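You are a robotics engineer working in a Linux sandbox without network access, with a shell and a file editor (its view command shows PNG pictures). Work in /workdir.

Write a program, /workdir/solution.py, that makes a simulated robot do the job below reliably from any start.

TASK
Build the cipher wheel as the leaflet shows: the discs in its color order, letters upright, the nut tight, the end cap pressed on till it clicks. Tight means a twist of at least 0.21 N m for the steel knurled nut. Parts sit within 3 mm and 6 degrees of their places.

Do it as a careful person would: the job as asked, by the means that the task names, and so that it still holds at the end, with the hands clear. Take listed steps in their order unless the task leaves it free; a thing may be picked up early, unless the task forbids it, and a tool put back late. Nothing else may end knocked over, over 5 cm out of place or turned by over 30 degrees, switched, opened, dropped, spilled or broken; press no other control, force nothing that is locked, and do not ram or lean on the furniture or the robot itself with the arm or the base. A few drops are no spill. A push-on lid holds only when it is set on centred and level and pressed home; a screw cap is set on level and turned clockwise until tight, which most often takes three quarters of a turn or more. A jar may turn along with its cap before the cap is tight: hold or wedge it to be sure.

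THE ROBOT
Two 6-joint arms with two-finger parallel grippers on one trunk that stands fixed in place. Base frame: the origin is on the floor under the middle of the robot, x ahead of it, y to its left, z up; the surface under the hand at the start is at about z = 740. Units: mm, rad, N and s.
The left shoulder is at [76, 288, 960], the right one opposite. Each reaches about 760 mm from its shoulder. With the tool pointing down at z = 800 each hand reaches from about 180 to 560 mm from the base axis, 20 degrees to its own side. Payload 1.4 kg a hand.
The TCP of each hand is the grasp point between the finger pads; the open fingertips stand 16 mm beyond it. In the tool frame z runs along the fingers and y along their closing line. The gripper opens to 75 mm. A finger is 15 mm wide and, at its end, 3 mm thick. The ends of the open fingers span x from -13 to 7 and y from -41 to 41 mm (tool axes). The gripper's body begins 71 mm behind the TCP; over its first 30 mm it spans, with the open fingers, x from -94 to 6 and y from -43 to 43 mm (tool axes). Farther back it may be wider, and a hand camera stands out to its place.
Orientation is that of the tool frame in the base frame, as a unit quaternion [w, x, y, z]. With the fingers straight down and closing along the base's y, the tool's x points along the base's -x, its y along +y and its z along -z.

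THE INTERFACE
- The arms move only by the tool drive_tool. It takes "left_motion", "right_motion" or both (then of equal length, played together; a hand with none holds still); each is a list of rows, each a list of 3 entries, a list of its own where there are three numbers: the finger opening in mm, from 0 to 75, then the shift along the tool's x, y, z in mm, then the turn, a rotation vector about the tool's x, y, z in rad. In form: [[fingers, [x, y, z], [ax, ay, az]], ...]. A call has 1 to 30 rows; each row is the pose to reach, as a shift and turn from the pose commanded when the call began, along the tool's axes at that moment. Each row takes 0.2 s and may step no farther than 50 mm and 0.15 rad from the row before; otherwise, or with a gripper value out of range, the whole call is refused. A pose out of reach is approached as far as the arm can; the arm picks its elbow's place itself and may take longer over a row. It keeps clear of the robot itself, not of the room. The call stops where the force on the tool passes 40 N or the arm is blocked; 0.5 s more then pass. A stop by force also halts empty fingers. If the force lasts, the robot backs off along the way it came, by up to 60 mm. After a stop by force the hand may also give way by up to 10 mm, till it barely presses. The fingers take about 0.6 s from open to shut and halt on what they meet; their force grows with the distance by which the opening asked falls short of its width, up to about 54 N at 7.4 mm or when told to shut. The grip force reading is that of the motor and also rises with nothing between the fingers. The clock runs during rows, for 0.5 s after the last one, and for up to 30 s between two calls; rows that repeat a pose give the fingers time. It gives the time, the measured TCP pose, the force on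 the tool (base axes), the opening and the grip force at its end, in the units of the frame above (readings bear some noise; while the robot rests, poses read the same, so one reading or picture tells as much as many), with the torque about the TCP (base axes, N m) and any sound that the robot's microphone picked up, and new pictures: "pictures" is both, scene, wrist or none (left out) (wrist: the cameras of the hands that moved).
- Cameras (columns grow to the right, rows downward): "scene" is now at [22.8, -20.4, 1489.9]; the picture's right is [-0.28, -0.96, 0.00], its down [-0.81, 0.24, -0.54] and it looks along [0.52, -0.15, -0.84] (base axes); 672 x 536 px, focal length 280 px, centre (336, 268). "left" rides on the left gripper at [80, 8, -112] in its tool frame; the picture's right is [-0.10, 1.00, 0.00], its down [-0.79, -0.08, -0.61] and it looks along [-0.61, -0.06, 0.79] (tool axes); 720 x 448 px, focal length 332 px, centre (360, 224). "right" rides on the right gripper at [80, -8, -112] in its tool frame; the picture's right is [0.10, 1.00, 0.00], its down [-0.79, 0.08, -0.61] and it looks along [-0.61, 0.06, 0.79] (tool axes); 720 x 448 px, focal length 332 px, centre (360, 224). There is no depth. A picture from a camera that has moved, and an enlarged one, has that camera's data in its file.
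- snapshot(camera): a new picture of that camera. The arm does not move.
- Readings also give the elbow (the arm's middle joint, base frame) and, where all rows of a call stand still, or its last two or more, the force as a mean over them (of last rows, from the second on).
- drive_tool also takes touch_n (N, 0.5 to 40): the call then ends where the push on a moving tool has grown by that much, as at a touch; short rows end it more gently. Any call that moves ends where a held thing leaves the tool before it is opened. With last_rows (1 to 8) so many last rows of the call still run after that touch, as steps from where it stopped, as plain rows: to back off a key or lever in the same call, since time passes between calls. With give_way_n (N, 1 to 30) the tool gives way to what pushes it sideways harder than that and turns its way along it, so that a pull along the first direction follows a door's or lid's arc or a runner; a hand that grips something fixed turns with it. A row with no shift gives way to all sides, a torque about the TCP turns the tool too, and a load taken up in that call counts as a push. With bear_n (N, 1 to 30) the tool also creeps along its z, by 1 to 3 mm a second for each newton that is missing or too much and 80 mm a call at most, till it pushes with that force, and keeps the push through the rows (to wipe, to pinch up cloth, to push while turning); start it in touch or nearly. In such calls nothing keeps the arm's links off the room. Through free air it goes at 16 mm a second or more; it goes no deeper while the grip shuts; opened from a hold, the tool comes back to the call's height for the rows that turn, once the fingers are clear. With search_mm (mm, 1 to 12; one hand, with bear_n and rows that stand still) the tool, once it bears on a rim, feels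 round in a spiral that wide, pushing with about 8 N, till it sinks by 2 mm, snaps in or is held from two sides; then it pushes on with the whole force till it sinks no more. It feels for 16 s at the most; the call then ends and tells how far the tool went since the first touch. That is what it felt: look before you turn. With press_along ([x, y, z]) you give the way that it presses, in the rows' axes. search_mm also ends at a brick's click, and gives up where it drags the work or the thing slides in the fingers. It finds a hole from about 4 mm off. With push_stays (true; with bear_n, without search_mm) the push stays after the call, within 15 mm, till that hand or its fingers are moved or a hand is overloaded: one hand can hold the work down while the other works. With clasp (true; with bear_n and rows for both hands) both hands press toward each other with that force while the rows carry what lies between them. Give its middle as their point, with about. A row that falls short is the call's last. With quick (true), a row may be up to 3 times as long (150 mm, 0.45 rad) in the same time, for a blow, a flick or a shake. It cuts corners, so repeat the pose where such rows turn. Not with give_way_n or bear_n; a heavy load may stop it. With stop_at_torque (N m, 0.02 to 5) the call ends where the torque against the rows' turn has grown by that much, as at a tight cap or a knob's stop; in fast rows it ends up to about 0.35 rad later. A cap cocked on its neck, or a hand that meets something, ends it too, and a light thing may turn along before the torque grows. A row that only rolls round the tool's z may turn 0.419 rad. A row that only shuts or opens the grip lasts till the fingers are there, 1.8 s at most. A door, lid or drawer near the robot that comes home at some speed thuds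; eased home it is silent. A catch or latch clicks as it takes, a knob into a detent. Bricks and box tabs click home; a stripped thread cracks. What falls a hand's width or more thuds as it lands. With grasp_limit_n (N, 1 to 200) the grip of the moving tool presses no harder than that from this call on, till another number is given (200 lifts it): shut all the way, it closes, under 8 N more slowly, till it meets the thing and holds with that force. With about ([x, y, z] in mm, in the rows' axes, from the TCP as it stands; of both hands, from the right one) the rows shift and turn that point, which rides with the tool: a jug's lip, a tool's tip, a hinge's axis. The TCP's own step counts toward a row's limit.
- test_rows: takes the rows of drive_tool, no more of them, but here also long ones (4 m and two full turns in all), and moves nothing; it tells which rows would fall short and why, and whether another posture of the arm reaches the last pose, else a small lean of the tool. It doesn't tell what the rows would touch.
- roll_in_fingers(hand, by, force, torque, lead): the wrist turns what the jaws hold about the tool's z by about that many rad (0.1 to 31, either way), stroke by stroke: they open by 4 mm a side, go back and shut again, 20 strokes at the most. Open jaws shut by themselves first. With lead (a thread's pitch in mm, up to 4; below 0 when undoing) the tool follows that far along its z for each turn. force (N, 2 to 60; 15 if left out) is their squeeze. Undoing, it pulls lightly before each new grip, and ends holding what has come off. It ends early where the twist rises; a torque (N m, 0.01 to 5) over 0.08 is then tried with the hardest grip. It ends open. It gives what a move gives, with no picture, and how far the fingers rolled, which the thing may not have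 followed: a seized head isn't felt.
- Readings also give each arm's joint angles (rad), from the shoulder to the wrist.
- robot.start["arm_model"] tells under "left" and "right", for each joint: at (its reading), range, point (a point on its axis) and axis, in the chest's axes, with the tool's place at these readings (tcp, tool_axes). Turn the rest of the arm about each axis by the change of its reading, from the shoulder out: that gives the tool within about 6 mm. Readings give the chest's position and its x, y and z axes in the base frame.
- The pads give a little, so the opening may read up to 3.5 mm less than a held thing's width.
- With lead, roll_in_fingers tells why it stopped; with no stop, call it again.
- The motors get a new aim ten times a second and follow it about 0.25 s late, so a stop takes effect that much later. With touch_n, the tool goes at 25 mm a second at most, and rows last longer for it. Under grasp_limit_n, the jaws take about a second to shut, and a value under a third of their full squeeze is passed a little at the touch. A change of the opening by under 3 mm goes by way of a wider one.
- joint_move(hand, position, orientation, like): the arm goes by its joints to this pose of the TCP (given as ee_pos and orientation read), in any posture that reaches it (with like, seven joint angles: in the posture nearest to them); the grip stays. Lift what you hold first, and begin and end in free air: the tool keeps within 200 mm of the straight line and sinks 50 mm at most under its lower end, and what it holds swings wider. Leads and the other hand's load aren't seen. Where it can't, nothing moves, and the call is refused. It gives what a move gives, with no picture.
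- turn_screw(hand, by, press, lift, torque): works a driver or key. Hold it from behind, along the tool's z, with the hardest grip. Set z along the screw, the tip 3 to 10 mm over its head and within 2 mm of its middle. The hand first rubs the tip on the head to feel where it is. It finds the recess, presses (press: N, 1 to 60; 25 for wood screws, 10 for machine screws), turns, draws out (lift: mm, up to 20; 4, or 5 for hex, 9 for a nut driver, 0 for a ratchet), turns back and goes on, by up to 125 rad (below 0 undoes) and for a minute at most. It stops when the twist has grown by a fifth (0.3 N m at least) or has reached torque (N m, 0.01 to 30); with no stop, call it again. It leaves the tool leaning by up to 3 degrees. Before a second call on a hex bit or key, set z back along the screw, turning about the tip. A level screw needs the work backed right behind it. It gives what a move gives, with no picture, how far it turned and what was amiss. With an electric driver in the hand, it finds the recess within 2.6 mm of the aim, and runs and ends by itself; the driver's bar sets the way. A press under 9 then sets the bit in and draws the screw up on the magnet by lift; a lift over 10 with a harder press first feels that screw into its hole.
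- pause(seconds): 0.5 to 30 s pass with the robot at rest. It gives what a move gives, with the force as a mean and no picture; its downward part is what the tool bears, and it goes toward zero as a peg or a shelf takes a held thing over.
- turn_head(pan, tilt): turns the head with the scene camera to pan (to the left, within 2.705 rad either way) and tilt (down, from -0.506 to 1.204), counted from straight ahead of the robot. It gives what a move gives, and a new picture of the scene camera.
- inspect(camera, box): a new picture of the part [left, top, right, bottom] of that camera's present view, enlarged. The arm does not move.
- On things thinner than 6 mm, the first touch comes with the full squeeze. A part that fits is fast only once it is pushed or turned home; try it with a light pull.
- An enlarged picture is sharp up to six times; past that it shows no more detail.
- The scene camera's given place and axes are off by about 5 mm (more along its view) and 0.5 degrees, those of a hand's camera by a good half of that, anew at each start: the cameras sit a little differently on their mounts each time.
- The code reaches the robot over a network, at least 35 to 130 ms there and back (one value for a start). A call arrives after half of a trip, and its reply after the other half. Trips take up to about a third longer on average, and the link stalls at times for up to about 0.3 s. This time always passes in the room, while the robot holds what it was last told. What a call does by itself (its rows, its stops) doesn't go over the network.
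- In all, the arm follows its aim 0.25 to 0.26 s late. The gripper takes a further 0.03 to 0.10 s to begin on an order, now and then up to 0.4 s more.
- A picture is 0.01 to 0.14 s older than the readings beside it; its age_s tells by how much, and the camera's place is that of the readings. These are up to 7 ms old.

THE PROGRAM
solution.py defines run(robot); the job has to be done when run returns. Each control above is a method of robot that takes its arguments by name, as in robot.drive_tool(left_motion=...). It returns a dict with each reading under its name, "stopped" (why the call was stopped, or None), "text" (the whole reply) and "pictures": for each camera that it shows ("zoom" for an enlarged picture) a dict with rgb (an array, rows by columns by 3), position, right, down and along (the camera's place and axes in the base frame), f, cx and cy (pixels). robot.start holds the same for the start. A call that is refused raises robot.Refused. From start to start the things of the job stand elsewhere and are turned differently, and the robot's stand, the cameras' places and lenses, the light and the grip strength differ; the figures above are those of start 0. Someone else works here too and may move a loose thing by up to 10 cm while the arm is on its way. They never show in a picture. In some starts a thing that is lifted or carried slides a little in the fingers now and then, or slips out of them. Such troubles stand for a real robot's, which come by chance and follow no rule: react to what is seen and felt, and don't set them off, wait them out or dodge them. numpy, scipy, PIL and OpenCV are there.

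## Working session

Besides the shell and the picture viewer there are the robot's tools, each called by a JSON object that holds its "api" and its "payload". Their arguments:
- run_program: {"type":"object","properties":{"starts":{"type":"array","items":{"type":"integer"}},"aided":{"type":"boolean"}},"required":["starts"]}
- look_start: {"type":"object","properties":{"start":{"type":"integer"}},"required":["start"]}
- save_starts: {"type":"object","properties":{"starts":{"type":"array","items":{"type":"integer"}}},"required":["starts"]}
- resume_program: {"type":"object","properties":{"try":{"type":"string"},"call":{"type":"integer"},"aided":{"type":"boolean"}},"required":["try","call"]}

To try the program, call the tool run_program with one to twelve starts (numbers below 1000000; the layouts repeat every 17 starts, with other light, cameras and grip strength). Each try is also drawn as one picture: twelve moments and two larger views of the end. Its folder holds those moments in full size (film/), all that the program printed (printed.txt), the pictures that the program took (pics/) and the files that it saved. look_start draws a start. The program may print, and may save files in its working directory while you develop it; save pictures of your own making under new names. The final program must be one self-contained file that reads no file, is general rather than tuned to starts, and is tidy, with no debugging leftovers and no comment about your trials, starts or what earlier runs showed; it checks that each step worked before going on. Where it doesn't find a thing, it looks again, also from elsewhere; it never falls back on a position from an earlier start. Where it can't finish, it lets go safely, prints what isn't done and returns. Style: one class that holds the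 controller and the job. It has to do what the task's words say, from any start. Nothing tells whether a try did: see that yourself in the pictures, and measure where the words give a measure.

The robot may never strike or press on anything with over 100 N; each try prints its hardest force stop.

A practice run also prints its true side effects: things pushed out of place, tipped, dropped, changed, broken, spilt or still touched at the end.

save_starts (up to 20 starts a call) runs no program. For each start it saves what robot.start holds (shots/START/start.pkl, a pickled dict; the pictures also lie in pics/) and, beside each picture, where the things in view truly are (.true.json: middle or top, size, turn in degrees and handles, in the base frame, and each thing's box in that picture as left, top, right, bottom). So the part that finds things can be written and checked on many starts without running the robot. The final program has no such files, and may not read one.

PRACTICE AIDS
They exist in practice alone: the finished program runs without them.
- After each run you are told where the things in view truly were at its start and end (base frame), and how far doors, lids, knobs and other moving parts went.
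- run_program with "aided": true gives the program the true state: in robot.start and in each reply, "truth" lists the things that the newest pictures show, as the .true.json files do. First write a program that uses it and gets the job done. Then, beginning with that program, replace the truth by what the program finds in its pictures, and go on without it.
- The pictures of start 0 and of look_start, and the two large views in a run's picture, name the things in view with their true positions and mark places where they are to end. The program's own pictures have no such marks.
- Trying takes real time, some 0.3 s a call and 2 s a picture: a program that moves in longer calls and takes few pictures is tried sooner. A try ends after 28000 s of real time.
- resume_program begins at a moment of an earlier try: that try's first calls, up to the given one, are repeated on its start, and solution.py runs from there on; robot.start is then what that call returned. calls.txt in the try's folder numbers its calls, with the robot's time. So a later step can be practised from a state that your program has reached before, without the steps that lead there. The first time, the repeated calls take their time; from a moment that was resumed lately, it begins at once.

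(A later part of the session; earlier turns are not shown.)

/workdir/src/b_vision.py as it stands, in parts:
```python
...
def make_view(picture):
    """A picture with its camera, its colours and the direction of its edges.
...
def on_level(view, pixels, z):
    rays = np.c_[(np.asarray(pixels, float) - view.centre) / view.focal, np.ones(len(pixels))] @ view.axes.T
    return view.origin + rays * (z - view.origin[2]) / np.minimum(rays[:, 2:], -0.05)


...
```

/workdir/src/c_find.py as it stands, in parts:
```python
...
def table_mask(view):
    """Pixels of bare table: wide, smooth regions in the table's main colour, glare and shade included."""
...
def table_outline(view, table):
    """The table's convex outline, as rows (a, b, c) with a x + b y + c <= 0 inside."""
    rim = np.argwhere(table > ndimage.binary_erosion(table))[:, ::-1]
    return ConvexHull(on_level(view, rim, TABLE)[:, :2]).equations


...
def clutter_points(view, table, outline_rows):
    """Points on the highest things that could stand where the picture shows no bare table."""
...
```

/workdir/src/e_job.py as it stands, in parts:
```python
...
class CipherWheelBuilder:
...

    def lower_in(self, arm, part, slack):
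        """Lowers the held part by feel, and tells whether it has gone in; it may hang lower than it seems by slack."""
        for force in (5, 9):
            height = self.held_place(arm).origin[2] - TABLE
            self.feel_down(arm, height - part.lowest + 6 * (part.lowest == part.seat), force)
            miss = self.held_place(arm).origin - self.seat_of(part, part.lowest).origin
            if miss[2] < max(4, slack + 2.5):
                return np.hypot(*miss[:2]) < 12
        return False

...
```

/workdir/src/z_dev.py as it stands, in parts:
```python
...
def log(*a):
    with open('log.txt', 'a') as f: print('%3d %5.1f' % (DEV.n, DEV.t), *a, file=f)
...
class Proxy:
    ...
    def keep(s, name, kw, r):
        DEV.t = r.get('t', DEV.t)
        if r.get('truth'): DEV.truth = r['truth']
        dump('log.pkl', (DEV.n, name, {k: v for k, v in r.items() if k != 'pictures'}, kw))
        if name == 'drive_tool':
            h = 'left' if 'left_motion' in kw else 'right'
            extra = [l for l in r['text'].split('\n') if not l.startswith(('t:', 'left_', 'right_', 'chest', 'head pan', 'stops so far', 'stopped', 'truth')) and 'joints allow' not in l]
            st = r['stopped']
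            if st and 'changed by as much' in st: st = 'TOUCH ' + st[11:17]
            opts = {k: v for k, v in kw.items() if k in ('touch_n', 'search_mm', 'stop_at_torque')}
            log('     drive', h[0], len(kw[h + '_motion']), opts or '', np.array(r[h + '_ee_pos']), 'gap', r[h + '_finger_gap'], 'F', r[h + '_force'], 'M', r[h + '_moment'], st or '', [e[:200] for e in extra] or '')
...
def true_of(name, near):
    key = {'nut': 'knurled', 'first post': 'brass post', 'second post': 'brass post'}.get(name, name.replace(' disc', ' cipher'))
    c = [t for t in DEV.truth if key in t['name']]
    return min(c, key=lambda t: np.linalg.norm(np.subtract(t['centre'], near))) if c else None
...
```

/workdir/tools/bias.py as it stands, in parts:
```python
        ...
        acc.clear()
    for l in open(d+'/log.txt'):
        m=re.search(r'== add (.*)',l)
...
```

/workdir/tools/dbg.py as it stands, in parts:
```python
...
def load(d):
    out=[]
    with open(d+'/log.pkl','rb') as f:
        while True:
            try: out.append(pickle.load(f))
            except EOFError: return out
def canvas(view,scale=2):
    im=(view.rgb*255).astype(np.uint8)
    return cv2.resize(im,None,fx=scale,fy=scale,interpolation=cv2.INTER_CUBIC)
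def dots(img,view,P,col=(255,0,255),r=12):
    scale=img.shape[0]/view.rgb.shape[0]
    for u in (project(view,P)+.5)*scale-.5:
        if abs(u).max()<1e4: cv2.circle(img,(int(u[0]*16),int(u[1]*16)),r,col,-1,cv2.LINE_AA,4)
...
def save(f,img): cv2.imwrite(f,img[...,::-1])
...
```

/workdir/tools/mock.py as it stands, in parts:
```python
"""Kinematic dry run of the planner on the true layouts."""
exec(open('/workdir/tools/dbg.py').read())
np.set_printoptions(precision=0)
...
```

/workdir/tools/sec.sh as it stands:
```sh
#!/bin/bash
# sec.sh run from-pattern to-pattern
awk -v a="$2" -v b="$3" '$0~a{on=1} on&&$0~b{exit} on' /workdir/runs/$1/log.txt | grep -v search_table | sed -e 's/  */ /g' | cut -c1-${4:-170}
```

View /workdir/view/p1.png

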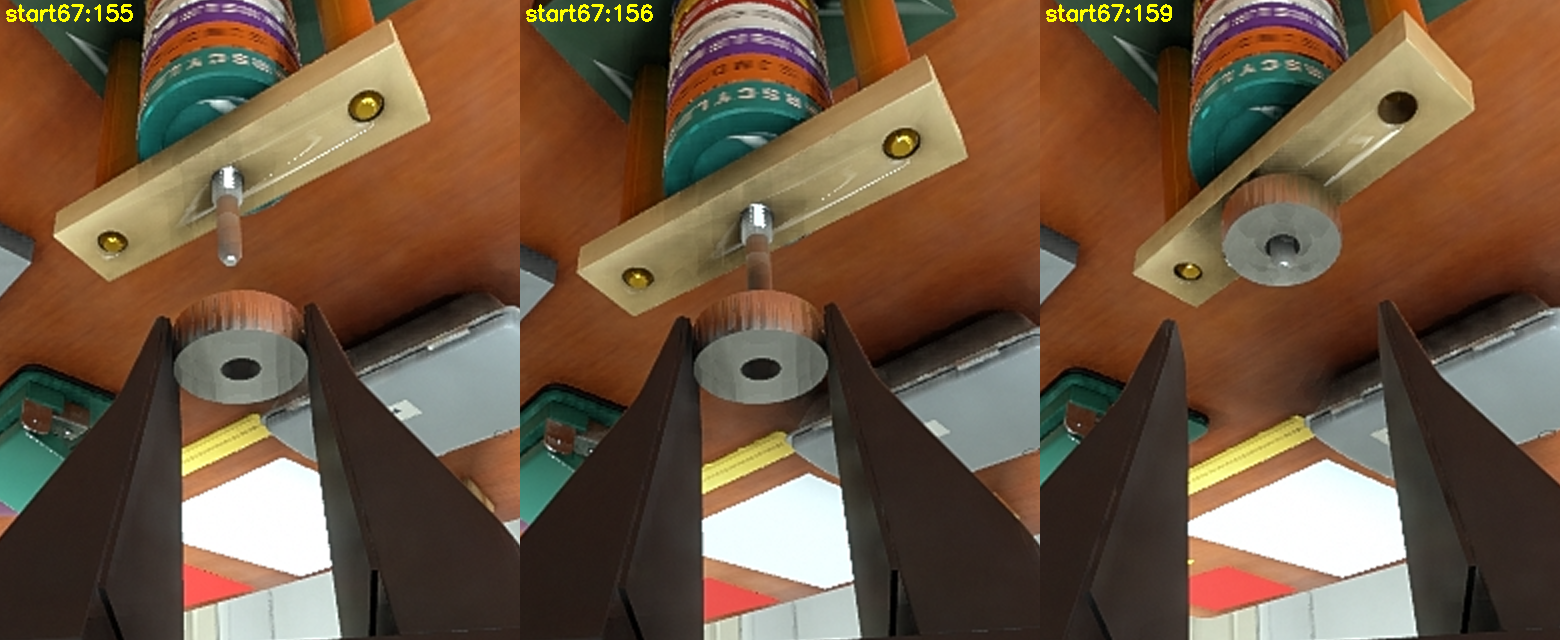

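```bash
cd /workdir && cat > tools/nutjolt.py <<'E'
exec(open('tools/dbg.py').read())
import re
for d in sorted(glob.glob('runs/0[12]*')):
    try: txt=open(d+'/log.txt').read().split('\n')
    except: continue
    ns=[int(l.split()[0]) for l in txt if 'lower_in' in l and 'nut' in l]
    if not ns: continue
    L={n:(name,r,kw) for n,name,r,kw in load(d)}
    for n in ns:
        def get(k,key):
            return [t for t in L[k][1].get('truth',[]) if key in t['name'] and 'holder' not in t['name']]
        try:
            a,b=n,n+1
            f0,f1=get(a,'foot')[0],get(b,'foot')[0]; n0,n1=get(a,'knurl')[0],get(b,'knurl')[0]
            p0,p1=get(a,'brass post'),get(b,'brass post'); b0,b1=get(a,'bridge')[0],get(b,'bridge')[0]
            r=L[b][1]; h='left' if 'left_motion' in L[b][2] else 'right'
            print(d[5:],n,'off',np.subtract(n0['centre'],f0['centre'])[:2],'tilt',n0['tilt'],'z1',n1['centre'][2],'dfoot',np.subtract(f1['centre'],f0['centre']),f1['yaw']-f0['yaw'],'dpost',[int((q['yaw']-p['yaw']+180)%360-180) for p,q in zip(p0,p1)],'br',b1['centre'][2],b1['yaw']-b0['yaw'],'M',r[h+'_moment'],'F',r[h+'_force'],len(L[b][2][h+'_motion']),(r['stopped'] or '')[:8], re.findall(r'row \d+',r['text'])[:1])
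        except Exception as e: print(d,n,'x',repr(e))
E
python3 tools/nutjolt.py
```

```text
016_start22 136 off [-2.  1.] tilt 1 z1 867.0 dfoot [0. 0. 0.] 0.0 dpost [0, 0] br 848.0 0.0 M [-0.02, -0.05, 0.02] F [-1.1, 0.4, -3.0] 7 stopped  ['row 7']
016_start24 198 off [1. 0.] tilt 0 z1 867.0 dfoot [0. 0. 0.] 0.0 dpost [0, 0] br 848.0 0.0 M [-0.05, -0.17, -0.04] F [-1.4, 1.7, -0.9] 7 stopped  ['row 7']
016_start34 180 off [-1.  1.] tilt 0 z1 867.0 dfoot [0. 0. 0.] -1.0 dpost [0, 0] br 848.0 0.0 M [0.14, -0.22, 0.0] F [-2.4, -0.2, -1.8] 7 stopped  ['row 7']
018_start37 165 off [-1.  1.] tilt 1 z1 867.0 dfoot [0. 0. 0.] 0.0 dpost [0, 0] br 848.0 0.0 M [0.1, -0.04, 0.0] F [-0.3, 0.3, -0.3] 7 stopped  ['row 7']
018_start38 157 off [-1.  1.] tilt 1 z1 867.0 dfoot [0. 0. 0.] 0.0 dpost [0, 0] br 848.0 0.0 M [0.04, 0.02, 0.0] F [0.6, -0.7, 0.1] 7 stopped  ['row 7']
018_start42 201 off [0. 0.] tilt 1 z1 867.0 dfoot [0. 0. 0.] 0.0 dpost [0, 0] br 848.0 0.0 M [-0.06, -0.15, 0.02] F [-2.7, 2.7, -2.6] 7 stopped  ['row 7']
018_start44 174 off [-1. -1.] tilt 1 z1 867.0 dfoot [-1. -1.  1.] 1.0 dpost [0, -10] br 850.0 2.0 M [-0.03, 0.22, -0.01] F [0.5, 1.0, -0.1] 7 stopped  ['row 7']
021_start36 190 off [-1.  1.] tilt 0 z1 867.0 dfoot [0. 0. 0.] 0.0 dpost [0, 0] br 848.0 0.0 M [-0.04, -0.01, -0.04] F [-1.1, 0.4, -2.9] 6 stopped  ['row 6']
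021_start40 181 off [ 0. -2.] tilt 0 z1 867.0 dfoot [0. 0. 0.] 0.0 dpost [0, 0] br 848.0 0.0 M [-0.11, -0.03, 0.04] F [-2.0, -0.7, -2.7] 7 stopped  ['row 7']
021_start43 155 off [-1.  1.] tilt 1 z1 867.0 dfoot [0. 0. 0.] 0.0 dpost [1, 0] br 848.0 0.0 M [-0.01, -0.1, 0.02] F [-2.3, 1.3, -3.3] 7 stopped  ['row 7']
021_start45 228 off [ 0. -1.] tilt 1 z1 867.0 dfoot [0. 0. 0.] 0.0 dpost [0, 0] br 848.0 0.0 M [0.01, -0.05, -0.02] F [-1.6, -1.0, -1.9] 7 stopped  ['row 7']
021_start47 171 off [-1.  0.] tilt 0 z1 867.0 dfoot [0. 0. 0.] 0.0 dpost [0, 0] br 848.0 0.0 M [0.06, -0.07, 0.01] F [-0.7, 0.4, -0.3] 7 stopped  ['row 7']
021_start52 191 off [0. 4.] tilt 1 z1 889.0 dfoot [0. 0. 0.] 0.0 dpost [0, 0] br 848.0 0.0 M [-0.03, 0.02, 0.01] F [-0.4, 1.4, -1.2] 7 stopped  ['row 4']
021_start52 195 off [1. 4.] tilt 1 z1 888.0 dfoot [0. 0. 0.] 0.0 dpost [0, 0] br 848.0 0.0 M [0.02, 0.01, 0.01] F [-0.5, 1.6, -0.7] 7 stopped  ['row 4']
021_start52 199 off [3. 2.] tilt 1 z1 867.0 dfoot [0. 0. 1.] 0.0 dpost [0, 0] br 848.0 0.0 M [-0.06, -0.27, -0.03] F [-3.4, 1.2, -2.4] 7 stopped  ['row 7']
022_start39 153 off [-1.  1.] tilt 0 z1 867.0 dfoot [0. 0. 0.] 0.0 dpost [-29, 11] br 848.0 -1.0 M [-0.05, -0.08, 0.0] F [-2.3, 2.5, -0.7] 7 stopped  ['row 7']
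022_start41 159 off [-1.  0.] tilt 0 z1 867.0 dfoot [0. 0. 0.] 0.0 dpost [0, 0] br 848.0 0.0 M [0.03, 0.0, 0.01] F [-1.5, 1.9, -1.2] 7 stopped  ['row 7']
022_start48 167 off [-1.  2.] tilt 0 z1 867.0 dfoot [0. 0. 0.] 0.0 dpost [0, 0] br 848.0 0.0 M [-0.03, -0.08, 0.03] F [-2.8, 1.8, -4.7] 7 stopped  ['row 7']
022_start49 179 off [0. 1.] tilt 1 z1 867.0 dfoot [0. 0. 0.] 0.0 dpost [2, 3] br 848.0 0.0 M [0.11, -0.12, -0.03] F [-0.8, -1.0, -1.3] 7 stopped  ['row 7']
022_start51 209 off [-1.  0.] tilt 1 z1 867.0 dfoot [0. 0. 0.] 0.0 dpost [0, 0] br 848.0 0.0 M [-0.02, -0.07, 0.02] F [-1.8, -2.2, -1.2] 7 stopped  ['row 7']
022_start54 196 off [-1.  0.] tilt 1 z1 867.0 dfoot [0. 0. 1.] 0.0 dpost [3, -12] br 848.0 -1.0 M [0.36, -0.08, 0.0] F [-0.5, -0.4, 0.6] 7  []
024_start59 180 off [ 0. -1.] tilt 1 z1 867.0 dfoot [1. 0. 0.] 0.0 dpost [0, 0] br 848.0 0.0 M [0.26, 0.27, -0.04] F [1.1, -0.6, 0.0] 7 stopped  ['row 7']
024_start63 184 off [-1.  0.] tilt 1 z1 867.0 dfoot [0. 0. 0.] 0.0 dpost [0, -1] br 848.0 1.0 M [-0.12, -0.11, 0.03] F [-1.2, 1.7, -0.6] 7 stopped  ['row 7']
024_start67 156 off [-2.  1.] tilt 1 z1 867.0 dfoot [1. 0. 0.] 0.0 dpost [9, -20] br 854.0 16.0 M [-0.29, 0.17, -0.07] F [0.1, 1.3, -2.7] 7 stopped  ['row 7']
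024_start69 139 off [-1.  1.] tilt 0 z1 867.0 dfoot [0. 0. 0.] 0.0 dpost [-1, 0] br 848.0 0.0 M [0.01, -0.03, 0.01] F [-1.7, 1.5, -0.6] 7 stopped  ['row 7']
```

```bash
cd /workdir && grep -n "EXP\|!!" runs/024_start55/log.txt | cut -c1-200; tools/sec.sh 024_start55 'EXP drop first post' 'ZZZZ' 190 | head -60
```

```text
170: 45 118.5 EXP drop yellow disc 0.5 [425.9 177.3 852.9]
172: 46 119.5 !! add dropped on purpose
456:130 326.4 EXP drop first post 0 [481.9 -71.7 871.9]
458:131 327.7 !! add dropped on purpose
518:149 385.6 !! look_at the right arm was stopped on its way (stopped in row 18 (right hand): the force on the tool passed its limit at 48 N (the readings are from after the stop); the commanded pose
626:183 507.2 !! require the first post is not to be seen
736:218 624.8 !! require the first post is not to be seen
842:250 742.1 !! require the first post is not to be seen
130 326.4 EXP drop first post 0 [481.9 -71.7 871.9]
131 327.7 drive l 1 [460.2 -71. 875.4] gap 27.0 F [-0.2, 0.2, -0.1] M [0.0, -0.02, -0.01] 
131 327.7 !! add dropped on purpose
131 327.7 == back_off
132 328.7 drive l 1 [461.2 -72.1 877.5] gap 34.9 F [-0.5, 0.5, 0.5] M [0.01, -0.06, 0.02] 
133 329.9 drive l 3 [460.8 -72.2 901.3] gap 34.9 F [2.3, -2.3, 0.6] M [-0.01, 0.01, 0.07] 
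133 329.9 == survey
134 335.3 drive l 18 [156.5 439.7 949. ] gap 34.9 F [-0.4, -0.4, 0.4] M [0.02, -0.01, 0.03] 
137 336.4 - require foot
137 336.4 == add first post
137 336.4 - has_landed_well first post
137 336.4 - require post holder
137 336.4 - look_at
138 349.3 drive r 18 [396.9 -83.4 994.3] gap 75.1 F [-3.5, -0.8, -1.9] M [0.03, 0.01, 0.01] 
139 350.3 drive r 2 [396. -82.5 980.1] gap 75.1 F [1.6, 0.6, 0.7] M [-0.03, -0.02, -0.01] 
139 350.3 locate grey m 0.54 q 0.68 d [ 3.2 -5. -0.2] yaw 0.0 lean [-0.9 0.2] 0.3s
139 350.3 showing -0.02 0.0s
139 350.3 - look_at
140 353.4 drive r 10 [377.9 -21. 980.6] gap 75.1 F [-1.3, -1.4, -1.2] M [0.04, -0.03, 0.01] 
140 353.4 locate grey m 0.51 q 0.62 d [-2.6 -0.1 1.1] yaw -0.0 lean [-0.5 0.8] 0.4s
140 353.4 showing 0.06 0.0s
140 353.4 - look_at
141 355.9 drive r 7 [388.2 -63. 980.5] gap 75.1 F [-0.6, 0.6, 0.6] M [0.0, -0.01, 0.0] 
141 355.9 locate grey m 0.53 q 0.67 d [ 2.7 -1.9 -0.9] yaw -0.1 lean [-0.8 0.5] 0.4s
141 355.9 showing 0.05 0.0s
141 355.9 - confirm_seated first post
141 355.9 - look_at
142 362.3 drive r 18 [ 158.1 -440.5 952.3] gap 75.1 F [-0.3, -0.1, 0.2] M [0.01, 0.0, 0.03] 
143 365.9 drive l 15 [348.3 128.3 976.6] gap 74.9 F [-1.0, 0.8, -0.9] M [-0.01, -0.02, 0.0] 
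143 365.9 locate green m 0.48 q 0.66 d [ 5.3 -3.7 1. ] yaw -0.3 lean [-0.4 0.1] 0.5s
143 365.9 showing -0.04 0.0s
143 365.9 - look_at
144 368.6 drive l 7 [366.1 164.6 980.7] gap 74.9 F [1.3, -1.2, 0.8] M [0.0, 0.01, -0.01] 
144 368.6 locate green m 0.48 q 0.70 d [ 4.3 -0.2 -1.5] yaw -0.2 lean [-0.1 0.2] 0.6s
144 368.6 showing 0.13 0.0s
144 368.6 - look_at
145 371.0 drive l 5 [364. 134.2 977.8] gap 74.9 F [0.2, 1.2, -0.3] M [0.02, -0.02, -0.01] 
145 371.0 locate green m 0.47 q 0.54 d [-2.9 -0.4 0.8] yaw -0.2 lean [0.2 0. ] 0.6s
145 371.0 showing -0.07 0.0s
145 371.0 - fetch first post
145 371.0 - require first post
145 371.0 - look_at
146 373.1 drive l 4 [358.6 128.1 918. ] gap 74.9 F [-0.1, 0.4, 0.0] M [0.0, 0.01, -0.04] 
146 373.1 - look_at
147 374.8 drive l 4 [375.4 54.4 920.1] gap 74.9 F [-0.9, -0.2, -0.5] M [0.0, -0.05, 0.05] 
147 374.8 - look_at
148 379.5 drive l 15 [156.9 438.5 949.2] gap 74.9 F [-0.9, -0.4, 0.6] M [-0.01, -0.01, 0.01] 
149 385.6 drive r 18 [ 398.3 -105.1 962.5] gap 75.1 F [1.7, 1.2, 1.0] M [-0.04, -0.02, -0.02] stopped in row 18 (right hand): the force on the tool passed its limit at 48 N (the readings are
149 385.6 !! look_at the right arm was stopped on its way (stopped in row 18 (right hand): the force on the tool passed its limit at 48 N (the readings are from after the stop); the commande
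149 385.6 == back_off
150 386.4 drive r 1 [ 398.5 -104.1 962.2] gap 75.1 F [0.3, 1.1, 1.0] M [0.0, 0.02, 0.0] 
151 387.6 drive r 3 [ 400.8 -102.3 987.6] gap 75.1 F [2.5, 1.3, 0.3] M [0.01, -0.01, -0.02] 
151 387.6 == survey
152 392.8 drive r 16 [ 155.2 -442. 952.2] gap 75.1 F [0.8, -0.1, 0.7] M [0.0, 0.03, -0.02] 
155 393.9 - require foot
155 393.9 == add first post
155 393.9 - has_landed_well first post
155 393.9 - require post holder
155 393.9 - look_at
156 407.5 drive r 19 [386.2 -45.3 981.4] gap 75.1 F [-2.4, -0.2, -1.2] M [0.03, 0.01, 0.02] 
```

```bash
cd /workdir && python3 - <<'E'
exec(open('tools/dbg.py').read())
L=load('runs/024_start55')
for n,name,r,kw in L:
    if n in(129,130,131,132,133,139,148,149,150,156,250):
        print(n,name,r['t'],[ (t['name'][:12],t['centre'],t['tilt'],t['yaw']) for t in r.get('truth',[]) if any(k in t['name'] for k in('post',))])
        if n==149: print(r['text'][-700:]); print(np.array([x[1] for x in kw['right_motion']])[[0,5,10,15,17]])
E
ls runs/024_start55/views | grep -E 'v1(3|4|5)'; python3 - <<'E'
import cv2,glob,numpy as np
fs=[sorted(glob.glob('/workdir/runs/024_start55/views/v%d_*'%n))[0] for n in (130,139,140,156)]
ims=[cv2.imread(f) for f in fs]
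cv2.imwrite('/workdir/view/p1.png',np.vstack([np.hstack(ims[:2]),np.hstack(ims[2:])]))
E
```

```text
129 drive_tool 325.0 [('brass post', [449.0, -31.0, 799.0], 0, 108.0), ('brass post', [464.0, -76.0, 799.0], 1, 108.0), ('post holder', [456.0, -54.0, 748.0], 0, -72.0)]
130 drive_tool 326.4 [('brass post', [449.0, -30.0, 799.0], 0, 108.0), ('brass post', [463.0, -75.0, 824.0], 1, 108.0), ('post holder', [456.0, -53.0, 748.0], 0, -72.0)]
131 drive_tool 327.7 [('brass post', [450.0, -29.0, 799.0], 0, 109.0), ('brass post', [466.0, -83.0, 799.0], 12, 126.0), ('post holder', [459.0, -52.0, 748.0], 0, -68.0)]
132 drive_tool 328.7 [('brass post', [450.0, -29.0, 799.0], 0, 109.0), ('brass post', [466.0, -83.0, 799.0], 12, 126.0), ('post holder', [459.0, -52.0, 748.0], 0, -68.0)]
133 drive_tool 329.9 [('brass post', [450.0, -29.0, 799.0], 0, 109.0), ('brass post', [465.0, -83.0, 799.0], 12, 126.0), ('post holder', [459.0, -52.0, 748.0], 0, -68.0)]
139 drive_tool 350.3 [('brass post', [450.0, -29.0, 799.0], 0, 109.0), ('brass post', [465.0, -83.0, 799.0], 12, 126.0), ('post holder', [459.0, -52.0, 748.0], 0, -68.0)]
148 drive_tool 379.5 [('brass post', [450.0, -29.0, 799.0], 0, 109.0), ('brass post', [465.0, -83.0, 799.0], 12, 126.0)]
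149 drive_tool 385.6 [('brass post', [450.0, -29.0, 799.0], 0, 109.0), ('brass post', [465.0, -83.0, 799.0], 12, 126.0), ('post holder', [459.0, -52.0, 748.0], 0, -68.0)]
ght_ee_pos: [398.3, -105.1, 962.5]
right_orientation: [0.031, -0.117, 0.992, -0.029]
right_force: [1.7, 1.2, 1.0]
right_moment: [-0.04, -0.02, -0.02]
right_finger_gap: 75.1
right_finger_force: 0.0
right_joint angles: [0.524, 0.621, 0.0, 1.072, 1.412, 1.648, 0.288]
right_elbow: [209.2, -212.2, 1175.2]
right joints allow a turn about the tool's z of: [1.745, -2.443]
chest position: [-0.1, 0.1, 960.0]
chest axes: [[1.0, 0.0, 0.0001], [0.0, 1.0, 0.0], [-0.0001, 0.0, 1.0]]
head pan, tilt: [0.0, 1.082]
stops so far: 1, the hardest at 48 N
stopped in row 18 (right hand): the force on the tool passed its limit at 48 N (the readings are from after the stop); the commanded pose is now the measured one
[[  0.38   0.76 -18.4 ]
 [ 35.54  84.17 -57.45]
 [103.75 246.75 -32.49]
 [146.63 368.82  -4.92]
 [132.61 414.89  37.48]]
150 drive_tool 386.4 [('brass post', [450.0, -29.0, 799.0], 0, 109.0), ('brass post', [465.0, -83.0, 799.0], 12, 126.0), ('post holder', [459.0, -52.0, 748.0], 0, -68.0)]
156 drive_tool 407.5 [('brass post', [450.0, -29.0, 799.0], 0, 109.0), ('brass post', [465.0, -83.0, 799.0], 12, 126.0), ('post holder', [459.0, -52.0, 748.0], 0, -68.0)]
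250 drive_tool 742.1 [('brass post', [450.0, -29.0, 799.0], 0, 109.0), ('brass post', [465.0, -83.0, 799.0], 12, 126.0)]
v130_72.png
v137_73.png
v137_74.png
v139_75.png
v140_76.png
v141_77.png
v143_78.png
v144_79.png
v145_80.png
v146_81.png
v147_82.png
v155_83.png
v155_84.png
v156_85.png
v157_86.png
v158_87.png
```

View /workdir/view/p1.png

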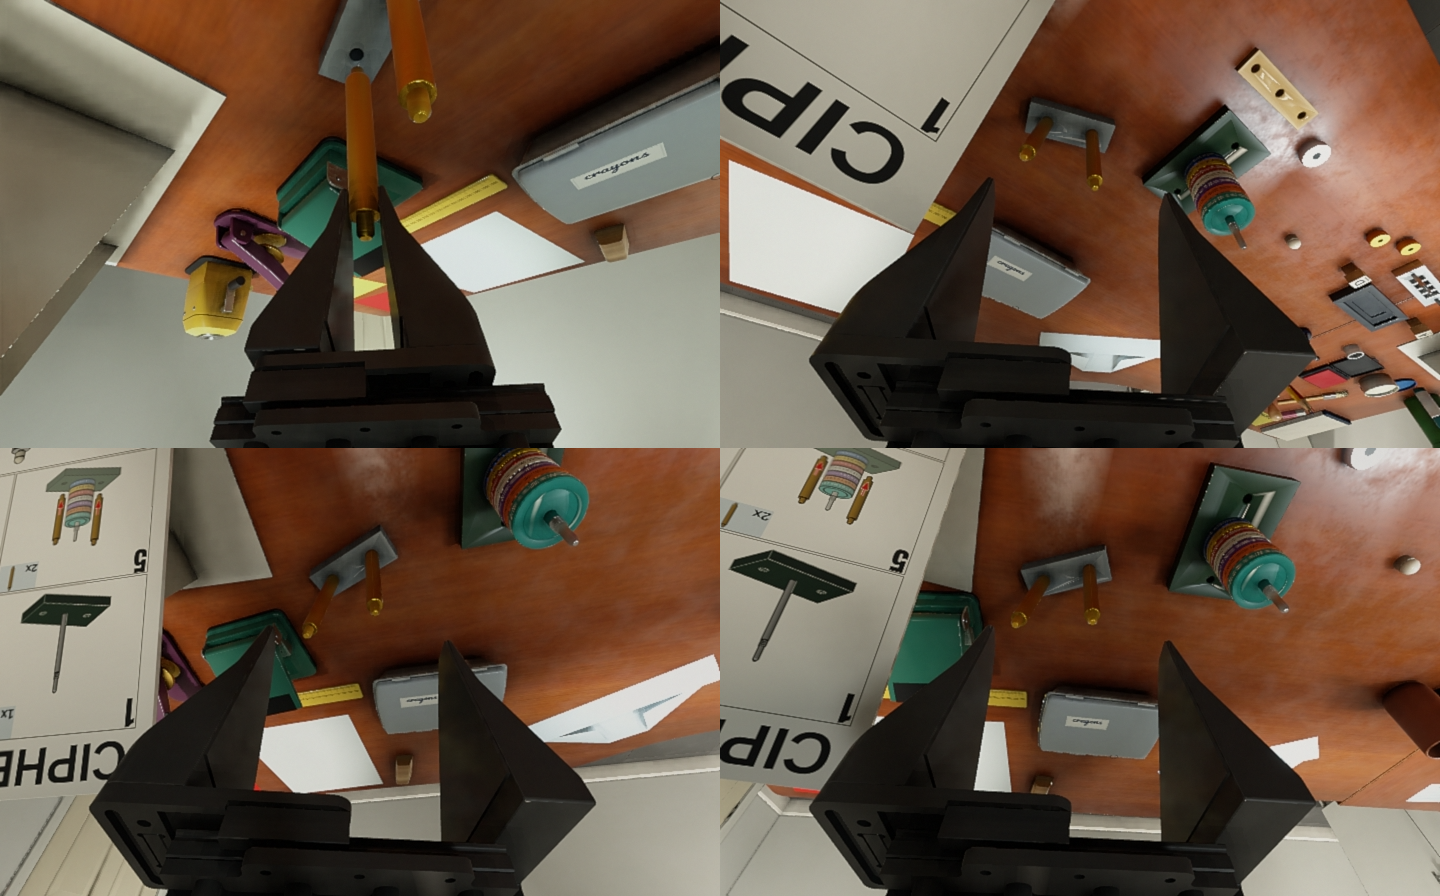

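```bash
cd /workdir && ls runs/024_start55/pics | head -20; python3 - <<'E'
exec(open('tools/dbg.py').read())
L=load('runs/024_start55')
for t in L[0][2]['truth']: print(t['name'],t['centre'],t.get('size'),t.get('yaw'))
E
ls runs/024_start55/film
```

```text
000_left.json
000_left.png
000_right.json
000_right.png
000_scene.json
000_scene.png
005_scene.json
005_scene.png
006_zoom.json
006_zoom.png
007_zoom.json
007_zoom.png
008_left.json
008_left.png
014_right.json
014_right.png
018_scene.json
018_scene.png
019_zoom.json
019_zoom.png
green iron foot [403.0, 101.0, 810.0] [120.0, 80.0, 141.0] 179.0
blue cipher disc [238.0, -113.0, 746.0] [48.0, 48.0, 12.0] 87.0
yellow cipher disc [414.0, 255.0, 746.0] [48.0, 48.0, 12.0] -176.0
red cipher disc [461.0, 372.0, 746.0] [48.0, 48.0, 12.0] 97.0
white cipher disc [353.0, -102.0, 746.0] [48.0, 48.0, 12.0] -141.0
purple cipher disc [277.0, 279.0, 746.0] [48.0, 48.0, 12.0] 2.0
orange cipher disc [299.0, -14.0, 746.0] [48.0, 48.0, 12.0] -21.0
teal cipher disc [223.0, 128.0, 746.0] [48.0, 48.0, 12.0] 1.0
brass post [449.0, -31.0, 799.0] [14.0, 14.0, 106.0] 108.0
brass post [463.0, -77.0, 799.0] [14.0, 14.0, 106.0] 108.0
maple bridge [302.0, 91.0, 745.0] [104.0, 24.0, 10.0] -87.0
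steel knurled nut [314.0, 188.0, 747.0] [30.0, 30.0, 14.0] 59.0
white end cap [403.0, 306.0, 750.0] [16.0, 16.0, 20.0] 92.0
brass thumb nut [325.0, 394.0, 747.0] [25.0, 25.0, 14.0] 90.0
post holder [456.0, -54.0, 748.0] [90.0, 34.0, 16.0] -72.0
brass thumb nut [305.0, 448.0, 747.0] [25.0, 25.0, 14.0] 90.0
00_0s.png
01_32s.png
02_79s.png
03_103s.png
04_152s.png
05_193s.png
06_269s.png
07_336s.png
08_468s.png
09_576s.png
10_744s.png
11_751s.png
```

```bash
cd /workdir && python3 - <<'E'
exec(open('tools/dbg.py').read())
import os
d='runs/024_start55/pics/'
fs=sorted(f for f in os.listdir(d) if f.endswith('scene.png')); print(fs)
f=[x for x in fs if x.startswith('13')][0]
j=json.load(open(d+f[:-3]+'json')); print(j.keys())
pic=dict(j); pic['rgb']=cv2.imread(d+f)[...,::-1]
v=make_view(pic); bare=table_mask(v); out=table_outline(v,bare); P=clutter_points(v,bare,out)
im=canvas(v,2); im2=im.copy(); im2[cv2.resize(bare,None,fx=2,fy=2,interpolation=0)>0]//=2
dots(im2,v,P[P[:,2]>900],(255,0,255),20)
dots(im2,v,np.array([[398,-105,962.]]),(0,255,255),80)
save('view/p1.png',np.vstack([im[100:900],im2[100:900]]))
np.save('/tmp/P.npy',P)
for z in (900,950,1000,1016):
    Q=P[(P[:,2]>=z)&(P[:,1]<0)]; print(z,len(Q),Q.min(0) if len(Q) else '',Q.max(0) if len(Q) else '')
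Q=P[(P[:,2]>950)&(P[:,1]>-260)&(P[:,1]<0)]; print(len(Q),Q[:: max(1,len(Q)//30)])
E
```

```text
['000_scene.png', '005_scene.png', '018_scene.png', '065_scene.png', '165_scene.png', '185_scene.png', '223_scene.png', '261_scene.png', '296_scene.png']Traceback (most recent call last):
  File "<stdin>", line 5, in <module>
IndexError: list index out of range
```

View /workdir/view/p1.png

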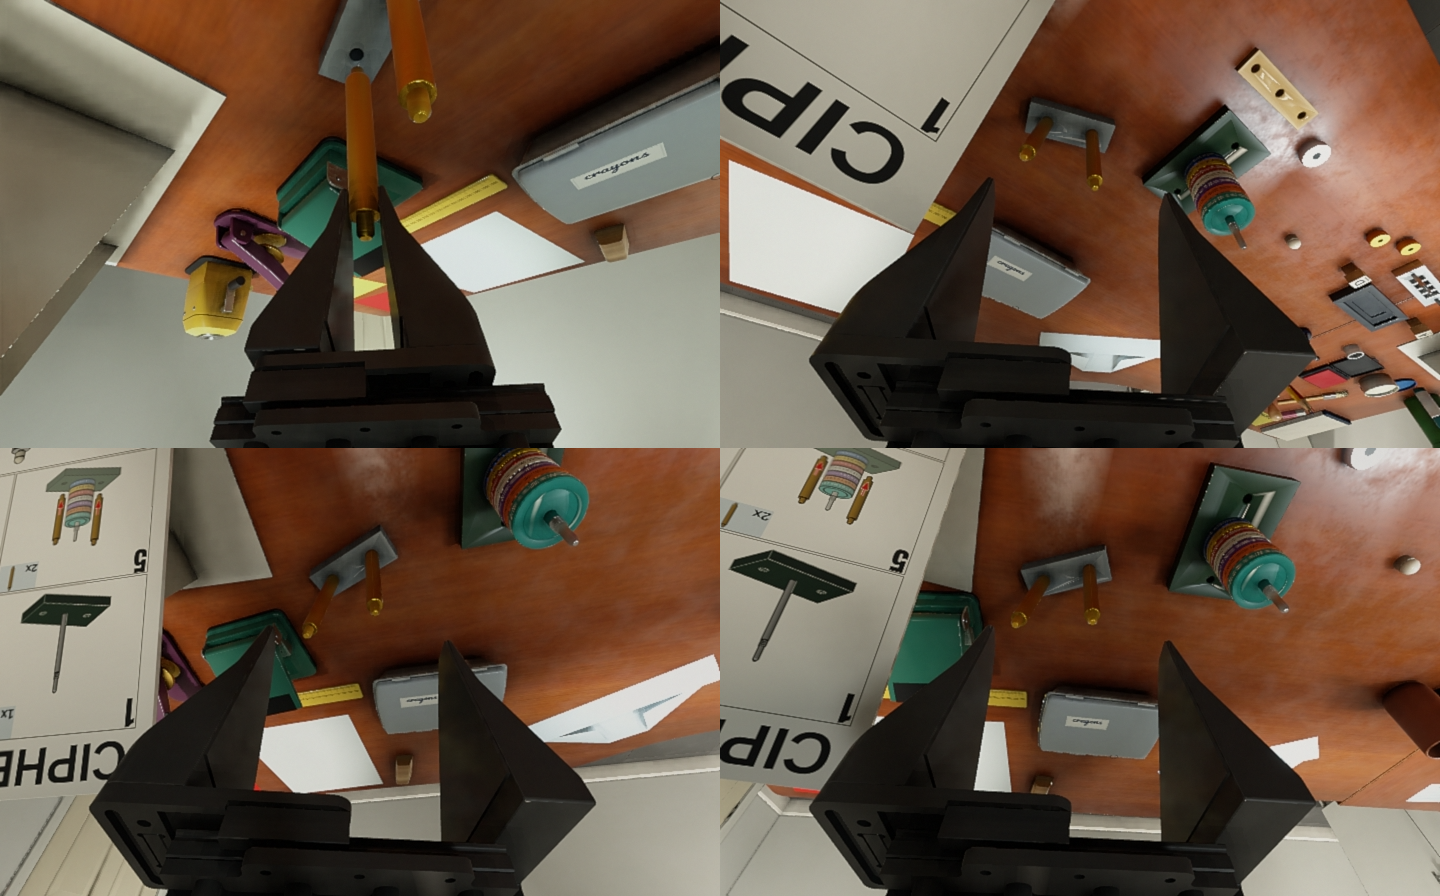

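```bash
cd /workdir && python3 - <<'E'
exec(open('tools/dbg.py').read())
import os
d='runs/024_start55/pics/'
f='165_scene.png'
j=json.load(open(d+f[:-3]+'json')); print(j.keys())
pic=dict(j); pic['rgb']=cv2.imread(d+f)[...,::-1]
v=make_view(pic); bare=table_mask(v); out=table_outline(v,bare); P=clutter_points(v,bare,out)
im=canvas(v,2); im2=im.copy(); im2[cv2.resize(bare,None,fx=2,fy=2,interpolation=0)>0]//=2
dots(im2,v,P[P[:,2]>900],(255,0,255),20)
dots(im2,v,np.array([[398,-105,962.]]),(0,255,255),80)
save('view/p1.png',np.vstack([im[100:900],im2[100:900]]))
np.save('/tmp/P.npy',P)
for z in (900,950,1000,1016):
    Q=P[(P[:,2]>=z)&(P[:,1]<0)]; print(z,len(Q),Q.min(0) if len(Q) else '',Q.max(0) if len(Q) else '')
Q=P[(P[:,2]>950)&(P[:,1]>-260)&(P[:,1]<0)]; print(len(Q),Q[:: max(1,len(Q)//30)])
E
```

```text
dict_keys(['position', 'right', 'down', 'along', 'f', 'cx', 'cy', 'age_s'])
900 2993 [ 240. -590.  908.] [ 790.  -10. 1028.]
950 2086 [ 240. -590.  956.] [ 790. -120. 1028.]
1000 1294 [ 240. -590. 1004.] [ 790. -120. 1028.]
1016 1097 [ 240. -590. 1016.] [ 790. -120. 1028.]
582 [[ 250. -250.  956.]
 [ 250. -230. 1016.]
 [ 250. -200.  992.]
 [ 260. -240. 1028.]
 [ 270. -190. 1028.]
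 [ 280. -180.  992.]
 [ 300. -250. 1028.]
 [ 310. -200. 1028.]
 [ 320. -170.  968.]
 [ 330. -170. 1016.]
 [ 350. -230. 1028.]
 [ 360. -180.  956.]
 [ 370. -180. 1016.]
 [ 390. -210. 1028.]
 [ 400. -200. 1016.]
 [ 420. -240. 1028.]
 [ 430. -220. 1004.]
 [ 450. -230.  968.]
 [ 480. -250.  992.]
 [ 750. -130.  992.]
 [ 760. -210.  968.]
 [ 760. -190. 1028.]
 [ 760. -160. 1004.]
 [ 760. -130.  980.]
 [ 770. -150. 1028.]
 [ 780. -210. 1028.]
 [ 790. -240.  992.]
 [ 790. -210.  968.]
 [ 790. -190. 1028.]
 [ 790. -160. 1004.]
 [ 790. -130.  980.]]
```

View /workdir/view/p1.png

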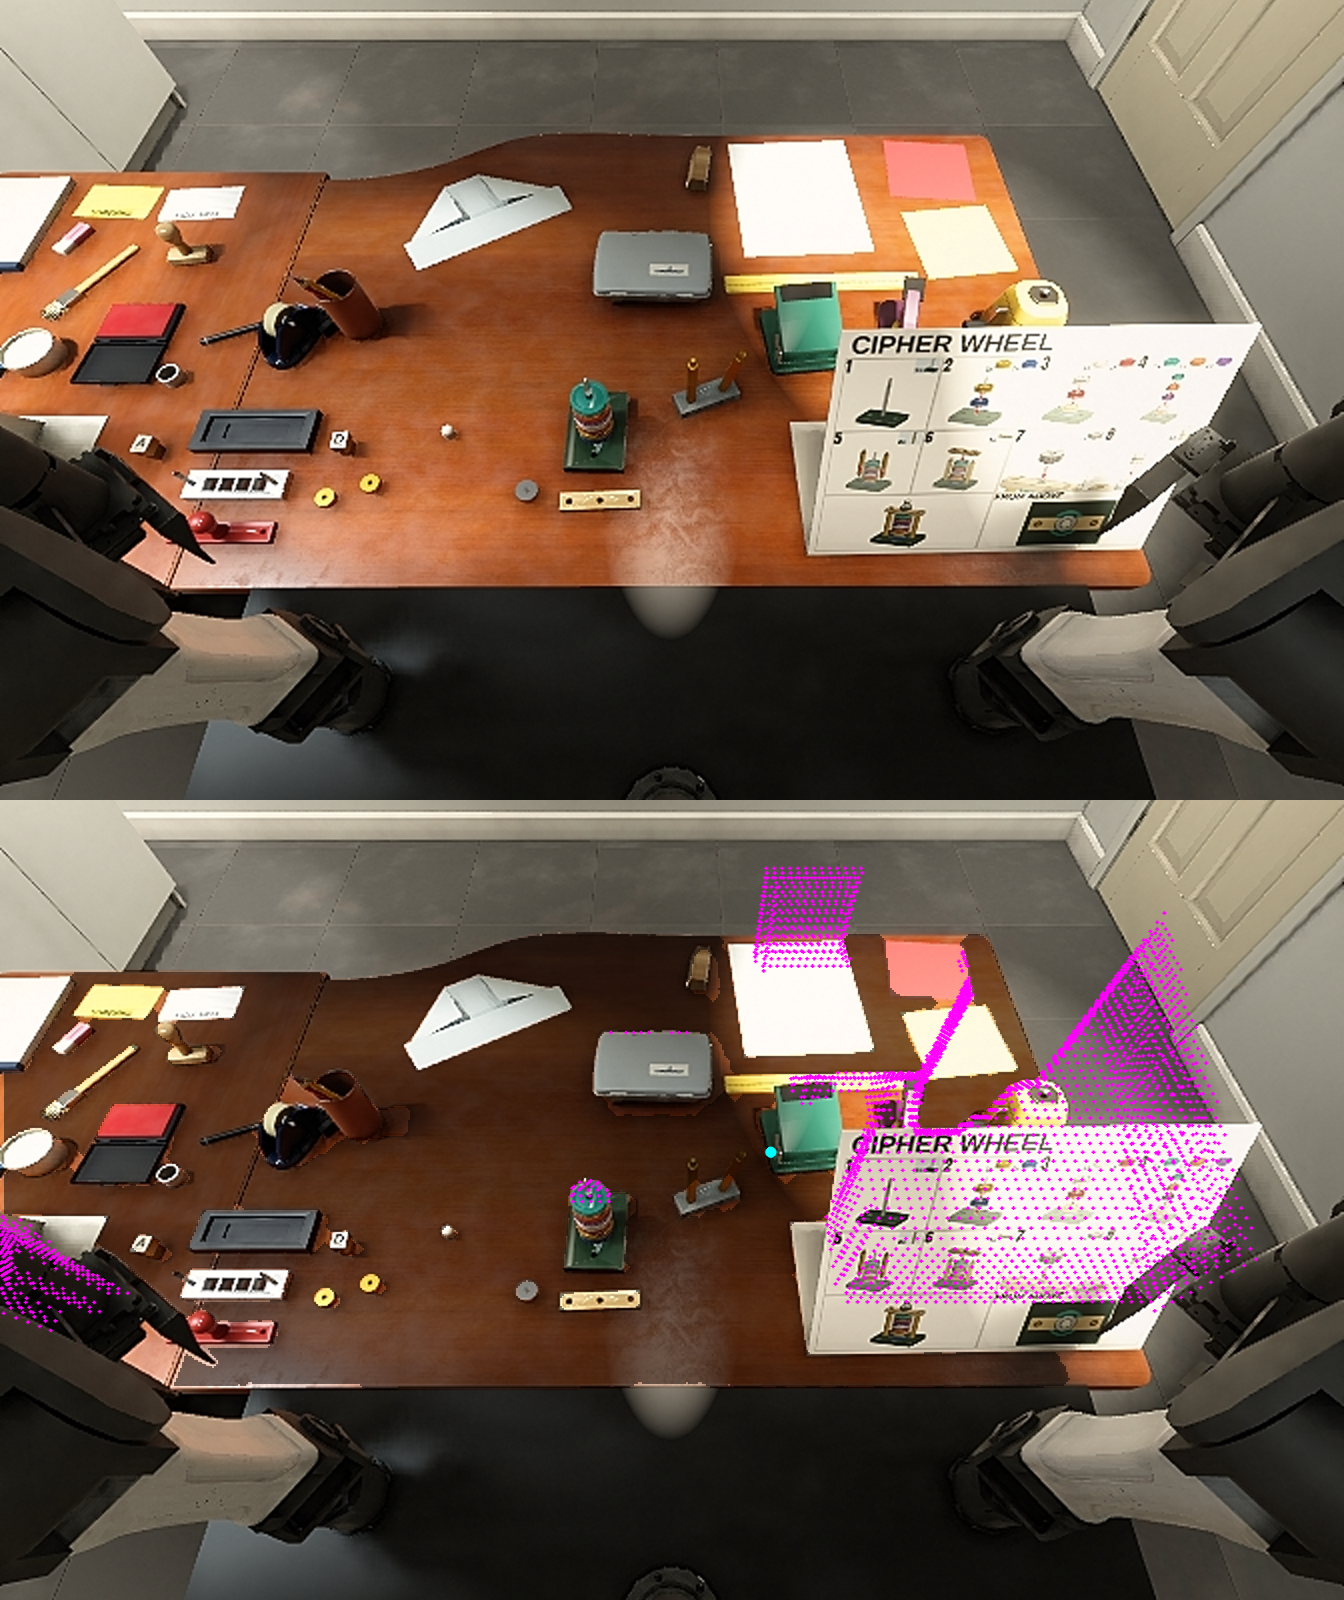

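```bash
cd /workdir && python3 - <<'E'
exec(open('tools/dbg.py').read())
d='runs/024_start55/pics/'; f='165_scene.png'
pic=json.load(open(d+f[:-3]+'json')); pic['rgb']=cv2.imread(d+f)[...,::-1]; v=make_view(pic)
b=on_level(v,np.array([[808,655],[790,522],[1143,650]])/2,740); print(b)
for z in (980,1000,1020,1040,1060): print(z,on_level(v,np.array([[843,430],[1260,424]])/2,z).ravel())
E
grep -n "EXP\|!!" runs/024_start56/log.txt runs/024_start70/log.txt runs/024_start63/log.txt | cut -c1-170;  tools/sec.sh 024_start70 'EXP drop white' 'ZZZZ' 150 | grep -v "locate white" | head -70
```

```text
[[ 243.97 -173.3   740.  ]
 [ 436.46 -168.52  740.  ]
 [ 250.17 -598.84  740.  ]]
980 [ 412.01 -179.72  980.    419.56 -618.15  980.  ]
1000 [ 396.46 -172.59 1000.    403.71 -593.63 1000.  ]
1020 [ 380.91 -165.47 1020.    387.86 -569.11 1020.  ]
1040 [ 365.35 -158.34 1040.    372.01 -544.59 1040.  ]
1060 [ 349.8  -151.21 1060.    356.15 -520.07 1060.  ]
runs/024_start56/log.txt:176: 48 137.3 EXP drop red disc 0.65 [364.5  66.1 873.4]
runs/024_start56/log.txt:178: 49 138.3 !! add dropped on purpose
runs/024_start56/log.txt:232: 60 171.1 !! grasp the fingers do not get down beside the red disc
runs/024_start56/log.txt:316: 86 241.8 !! grasp the fingers do not get down beside the red disc
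runs/024_start56/log.txt:541:159 422.8 EXP drop first post 0.4 [418.  -77.2 902.4]
runs/024_start56/log.txt:543:160 424.0 !! add dropped on purpose
runs/024_start56/log.txt:642:188 513.3 !! require the first post is not to be seen
runs/024_start56/log.txt:742:216 604.3 !! require the first post is not to be seen
runs/024_start56/log.txt:840:243 687.6 !! require the first post is not to be seen
runs/024_start56/log.txt:939:270 773.6 !! require the first post is not to be seen
runs/024_start70/log.txt:251: 77 209.5 EXP drop white disc 0.7 [443.3 -71.2 877.6]
runs/024_start70/log.txt:253: 78 210.6 !! add dropped on purpose
runs/024_start70/log.txt:330: 87 243.1 !! sight the white disc is not where it was seen
runs/024_start70/log.txt:469:100 305.0 !! sight the white disc is not where it was seen
runs/024_start70/log.txt:527:110 335.7 !! grasp the fingers do not get down beside the white disc
runs/024_start70/log.txt:561:117 356.8 !! sight the white disc is not where it was seen
runs/024_start63/log.txt:175: 41 126.2 !! relay the red disc is out of reach
runs/024_start63/log.txt:216: 48 147.1 !! relay the red disc is out of reach
runs/024_start63/log.txt:265: 59 177.6 !! grasp the fingers do not get down beside the red disc
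 77 209.5 EXP drop white disc 0.7 [443.3 -71.2 877.6]
 78 210.6 drive r 1 [441.6 -72.4 878.6] gap 60.5 F [0.5, 0.6, -1.1] M [0.03, -0.03, -0.02] ['heard: thud']
 78 210.6 !! add dropped on purpose
 78 210.6 == back_off
 79 211.6 drive r 1 [441.6 -72.4 878.9] gap 68.7 F [-1.4, -0.1, -0.2] M [-0.03, -0.01, 0.02] 
 80 212.8 drive r 3 [442.1 -72.1 903.3] gap 68.7 F [1.2, -0.2, -0.4] M [0.02, 0.01, 0.01] 
 80 212.8 == survey
 81 218.1 drive r 16 [ 157.3 -439. 948.5] gap 68.7 F [-0.4, 0.0, -0.7] M [0.0, -0.03, 0.02] 
 84 219.2 - require foot
 84 219.2 == add white disc
 84 219.2 - fetch white disc
 84 219.2 - require white disc
 84 219.2 plan left cost 6.8 tilt 15 take yaw -49
 85 232.1 drive l 19 [468.5 522.8 804.7] gap 66.0 F [-1.4, -1.0, 0.1] M [-0.01, -0.03, -0.01] 
 85 232.1 plan left cost 40.1 tilt -10 take yaw 96
 86 240.8 drive l 18 [430.1 460.9 876.3] gap 66.0 F [-0.4, -0.2, 0.4] M [0.0, 0.03, -0.01] 
 87 243.1 drive l 8 [485.8 507.6 780. ] gap 66.0 F [1.9, 0.2, -0.5] M [-0.02, -0.01, 0.01] 
 87 243.1 !! sight the white disc is not where it was seen
 87 243.1 == back_off
 88 247.4 drive l 1 [486.3 507.8 780.3] gap 73.7 F [0.5, -0.1, 0.6] M [0.01, -0.03, 0.02] 
 89 248.6 drive l 3 [486.5 507.4 802.8] gap 73.7 F [-0.3, 0.0, -0.6] M [0.04, 0.0, 0.02] 
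 89 248.6 == survey
 90 252.6 drive l 13 [158.4 437.4 951.3] gap 73.7 F [0.4, 0.0, 1.0] M [-0.02, -0.03, 0.02] 
 93 253.7 - require foot
 93 253.7 == add white disc
 93 253.7 - fetch white disc
 93 253.7 - require white disc
 93 253.7 plan left cost 16.4 tilt 25 take yaw 55
 94 265.8 drive l 15 [474.6 423.4 804.1] gap 65.7 F [-0.7, -0.5, 0.3] M [-0.03, 0.01, 0.01] 
 94 265.8 plan left cost 20.4 tilt -5 take yaw -91
 95 274.8 drive l 18 [480.7 379.5 895.7] gap 65.7 F [1.2, 0.8, -0.3] M [0.01, 0.03, 0.02] 
 96 277.2 drive l 9 [538.8 529.3 806.5] gap 65.7 F [-3.5, -0.4, -0.7] M [-0.03, 0.01, -0.01] 
 96 277.2 plan None
 96 277.2 == relay white disc
 96 277.2 plan left cost 154.1 tilt -25 take yaw 134
 96 277.2 plan None
 96 277.2 plan None
 96 277.2 plan left cost 153.2 tilt -25 take yaw 134
 96 277.2 plan left cost 155.9 tilt -25 take yaw 134
 96 277.2 plan left cost 153.1 tilt -25 take yaw 134
 97 286.9 drive l 18 [381.8 488.7 856.2] gap 65.7 F [-2.2, -1.5, 0.5] M [0.06, -0.05, -0.04] 
 98 291.3 drive l 19 [548.8 531.1 821.7] gap 65.7 F [-1.3, -0.1, 0.6] M [0.0, 0.0, -0.01] 
 98 291.3 plan left cost 50.2 tilt 25 take yaw -25
 98 291.3 plan left cost 54.7 tilt 40 take yaw -25
 98 291.3 plan left cost 53.9 tilt 40 take yaw -25
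 98 291.3 plan left cost 46.1 tilt 20 take yaw -25
 98 291.3 plan left cost 43.1 tilt 20 take yaw -25
 98 291.3 plan left cost 45.6 tilt 20 take yaw -25
 99 301.1 drive l 18 [507.8 402. 852.9] gap 65.7 F [-1.2, -0.7, -0.1] M [0.01, 0.0, 0.01] 
100 305.0 drive l 16 [553. 501.7 786.6] gap 65.7 F [-3.1, -1.6, 0.1] M [0.01, 0.04, -0.02] 
100 305.0 !! sight the white disc is not where it was seen
100 305.0 == back_off
101 309.1 drive l 1 [553.9 502.2 786.3] gap 73.8 F [-0.8, -0.5, 0.1] M [0.01, 0.01, 0.02] 
102 310.4 drive l 3 [554. 501. 809.4] gap 73.8 F [-2.3, 0.3, -0.9] M [0.01, 0.05, 0.0] 
102 310.4 == survey
103 315.4 drive l 18 [159.2 440.5 950.6] gap 73.8 F [0.5, 0.5, -0.3] M [-0.02, 0.01, 0.0] 
106 316.5 - require foot
106 316.5 == add white disc
106 316.5 - fetch white disc
106 316.5 - require white disc
106 316.5 plan left cost 16.6 tilt 25 take yaw 57
107 328.5 drive l 15 [473.4 425.2 803.2] gap 65.9 F [-0.3, -0.1, -0.4] M [-0.03, -0.06, 0.0] 
107 328.5 - grasp left white disc
108 333.1 drive l 3 [478.3 434.9 758.2] gap 66.0 F [0.5, -0.3, 0.3] M [-0.02, 0.08, 0.0] 
109 334.3 drive l 6 {'touch_n': 4} [478.7 434.9 755. ] gap 66.0 F [0.6, 0.5, 1.5] M [0.01, -0.02, -0.01] TOUCH row 3 
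110 335.7 drive l 5 {'touch_n': 8} [479.1 433.6 755.4] gap 65.9 F [-0.7, -0.2, -0.1] M [-0.03, 0.04, 0.0] TOUCH row 2 
110 335.7 !! grasp the fingers do not get down beside the white disc
110 335.7 == back_off
111 337.0 drive l 1 [479.6 433.6 755.1] gap 73.7 F [-1.4, -1.5, 1.4] M [-0.07, -0.04, -0.03] 
112 338.2 drive l 3 [480.3 433.6 778.2] gap 73.7 F [0.0, -0.3, 0.6] M [0.05, 0.0, -0.06] 
```

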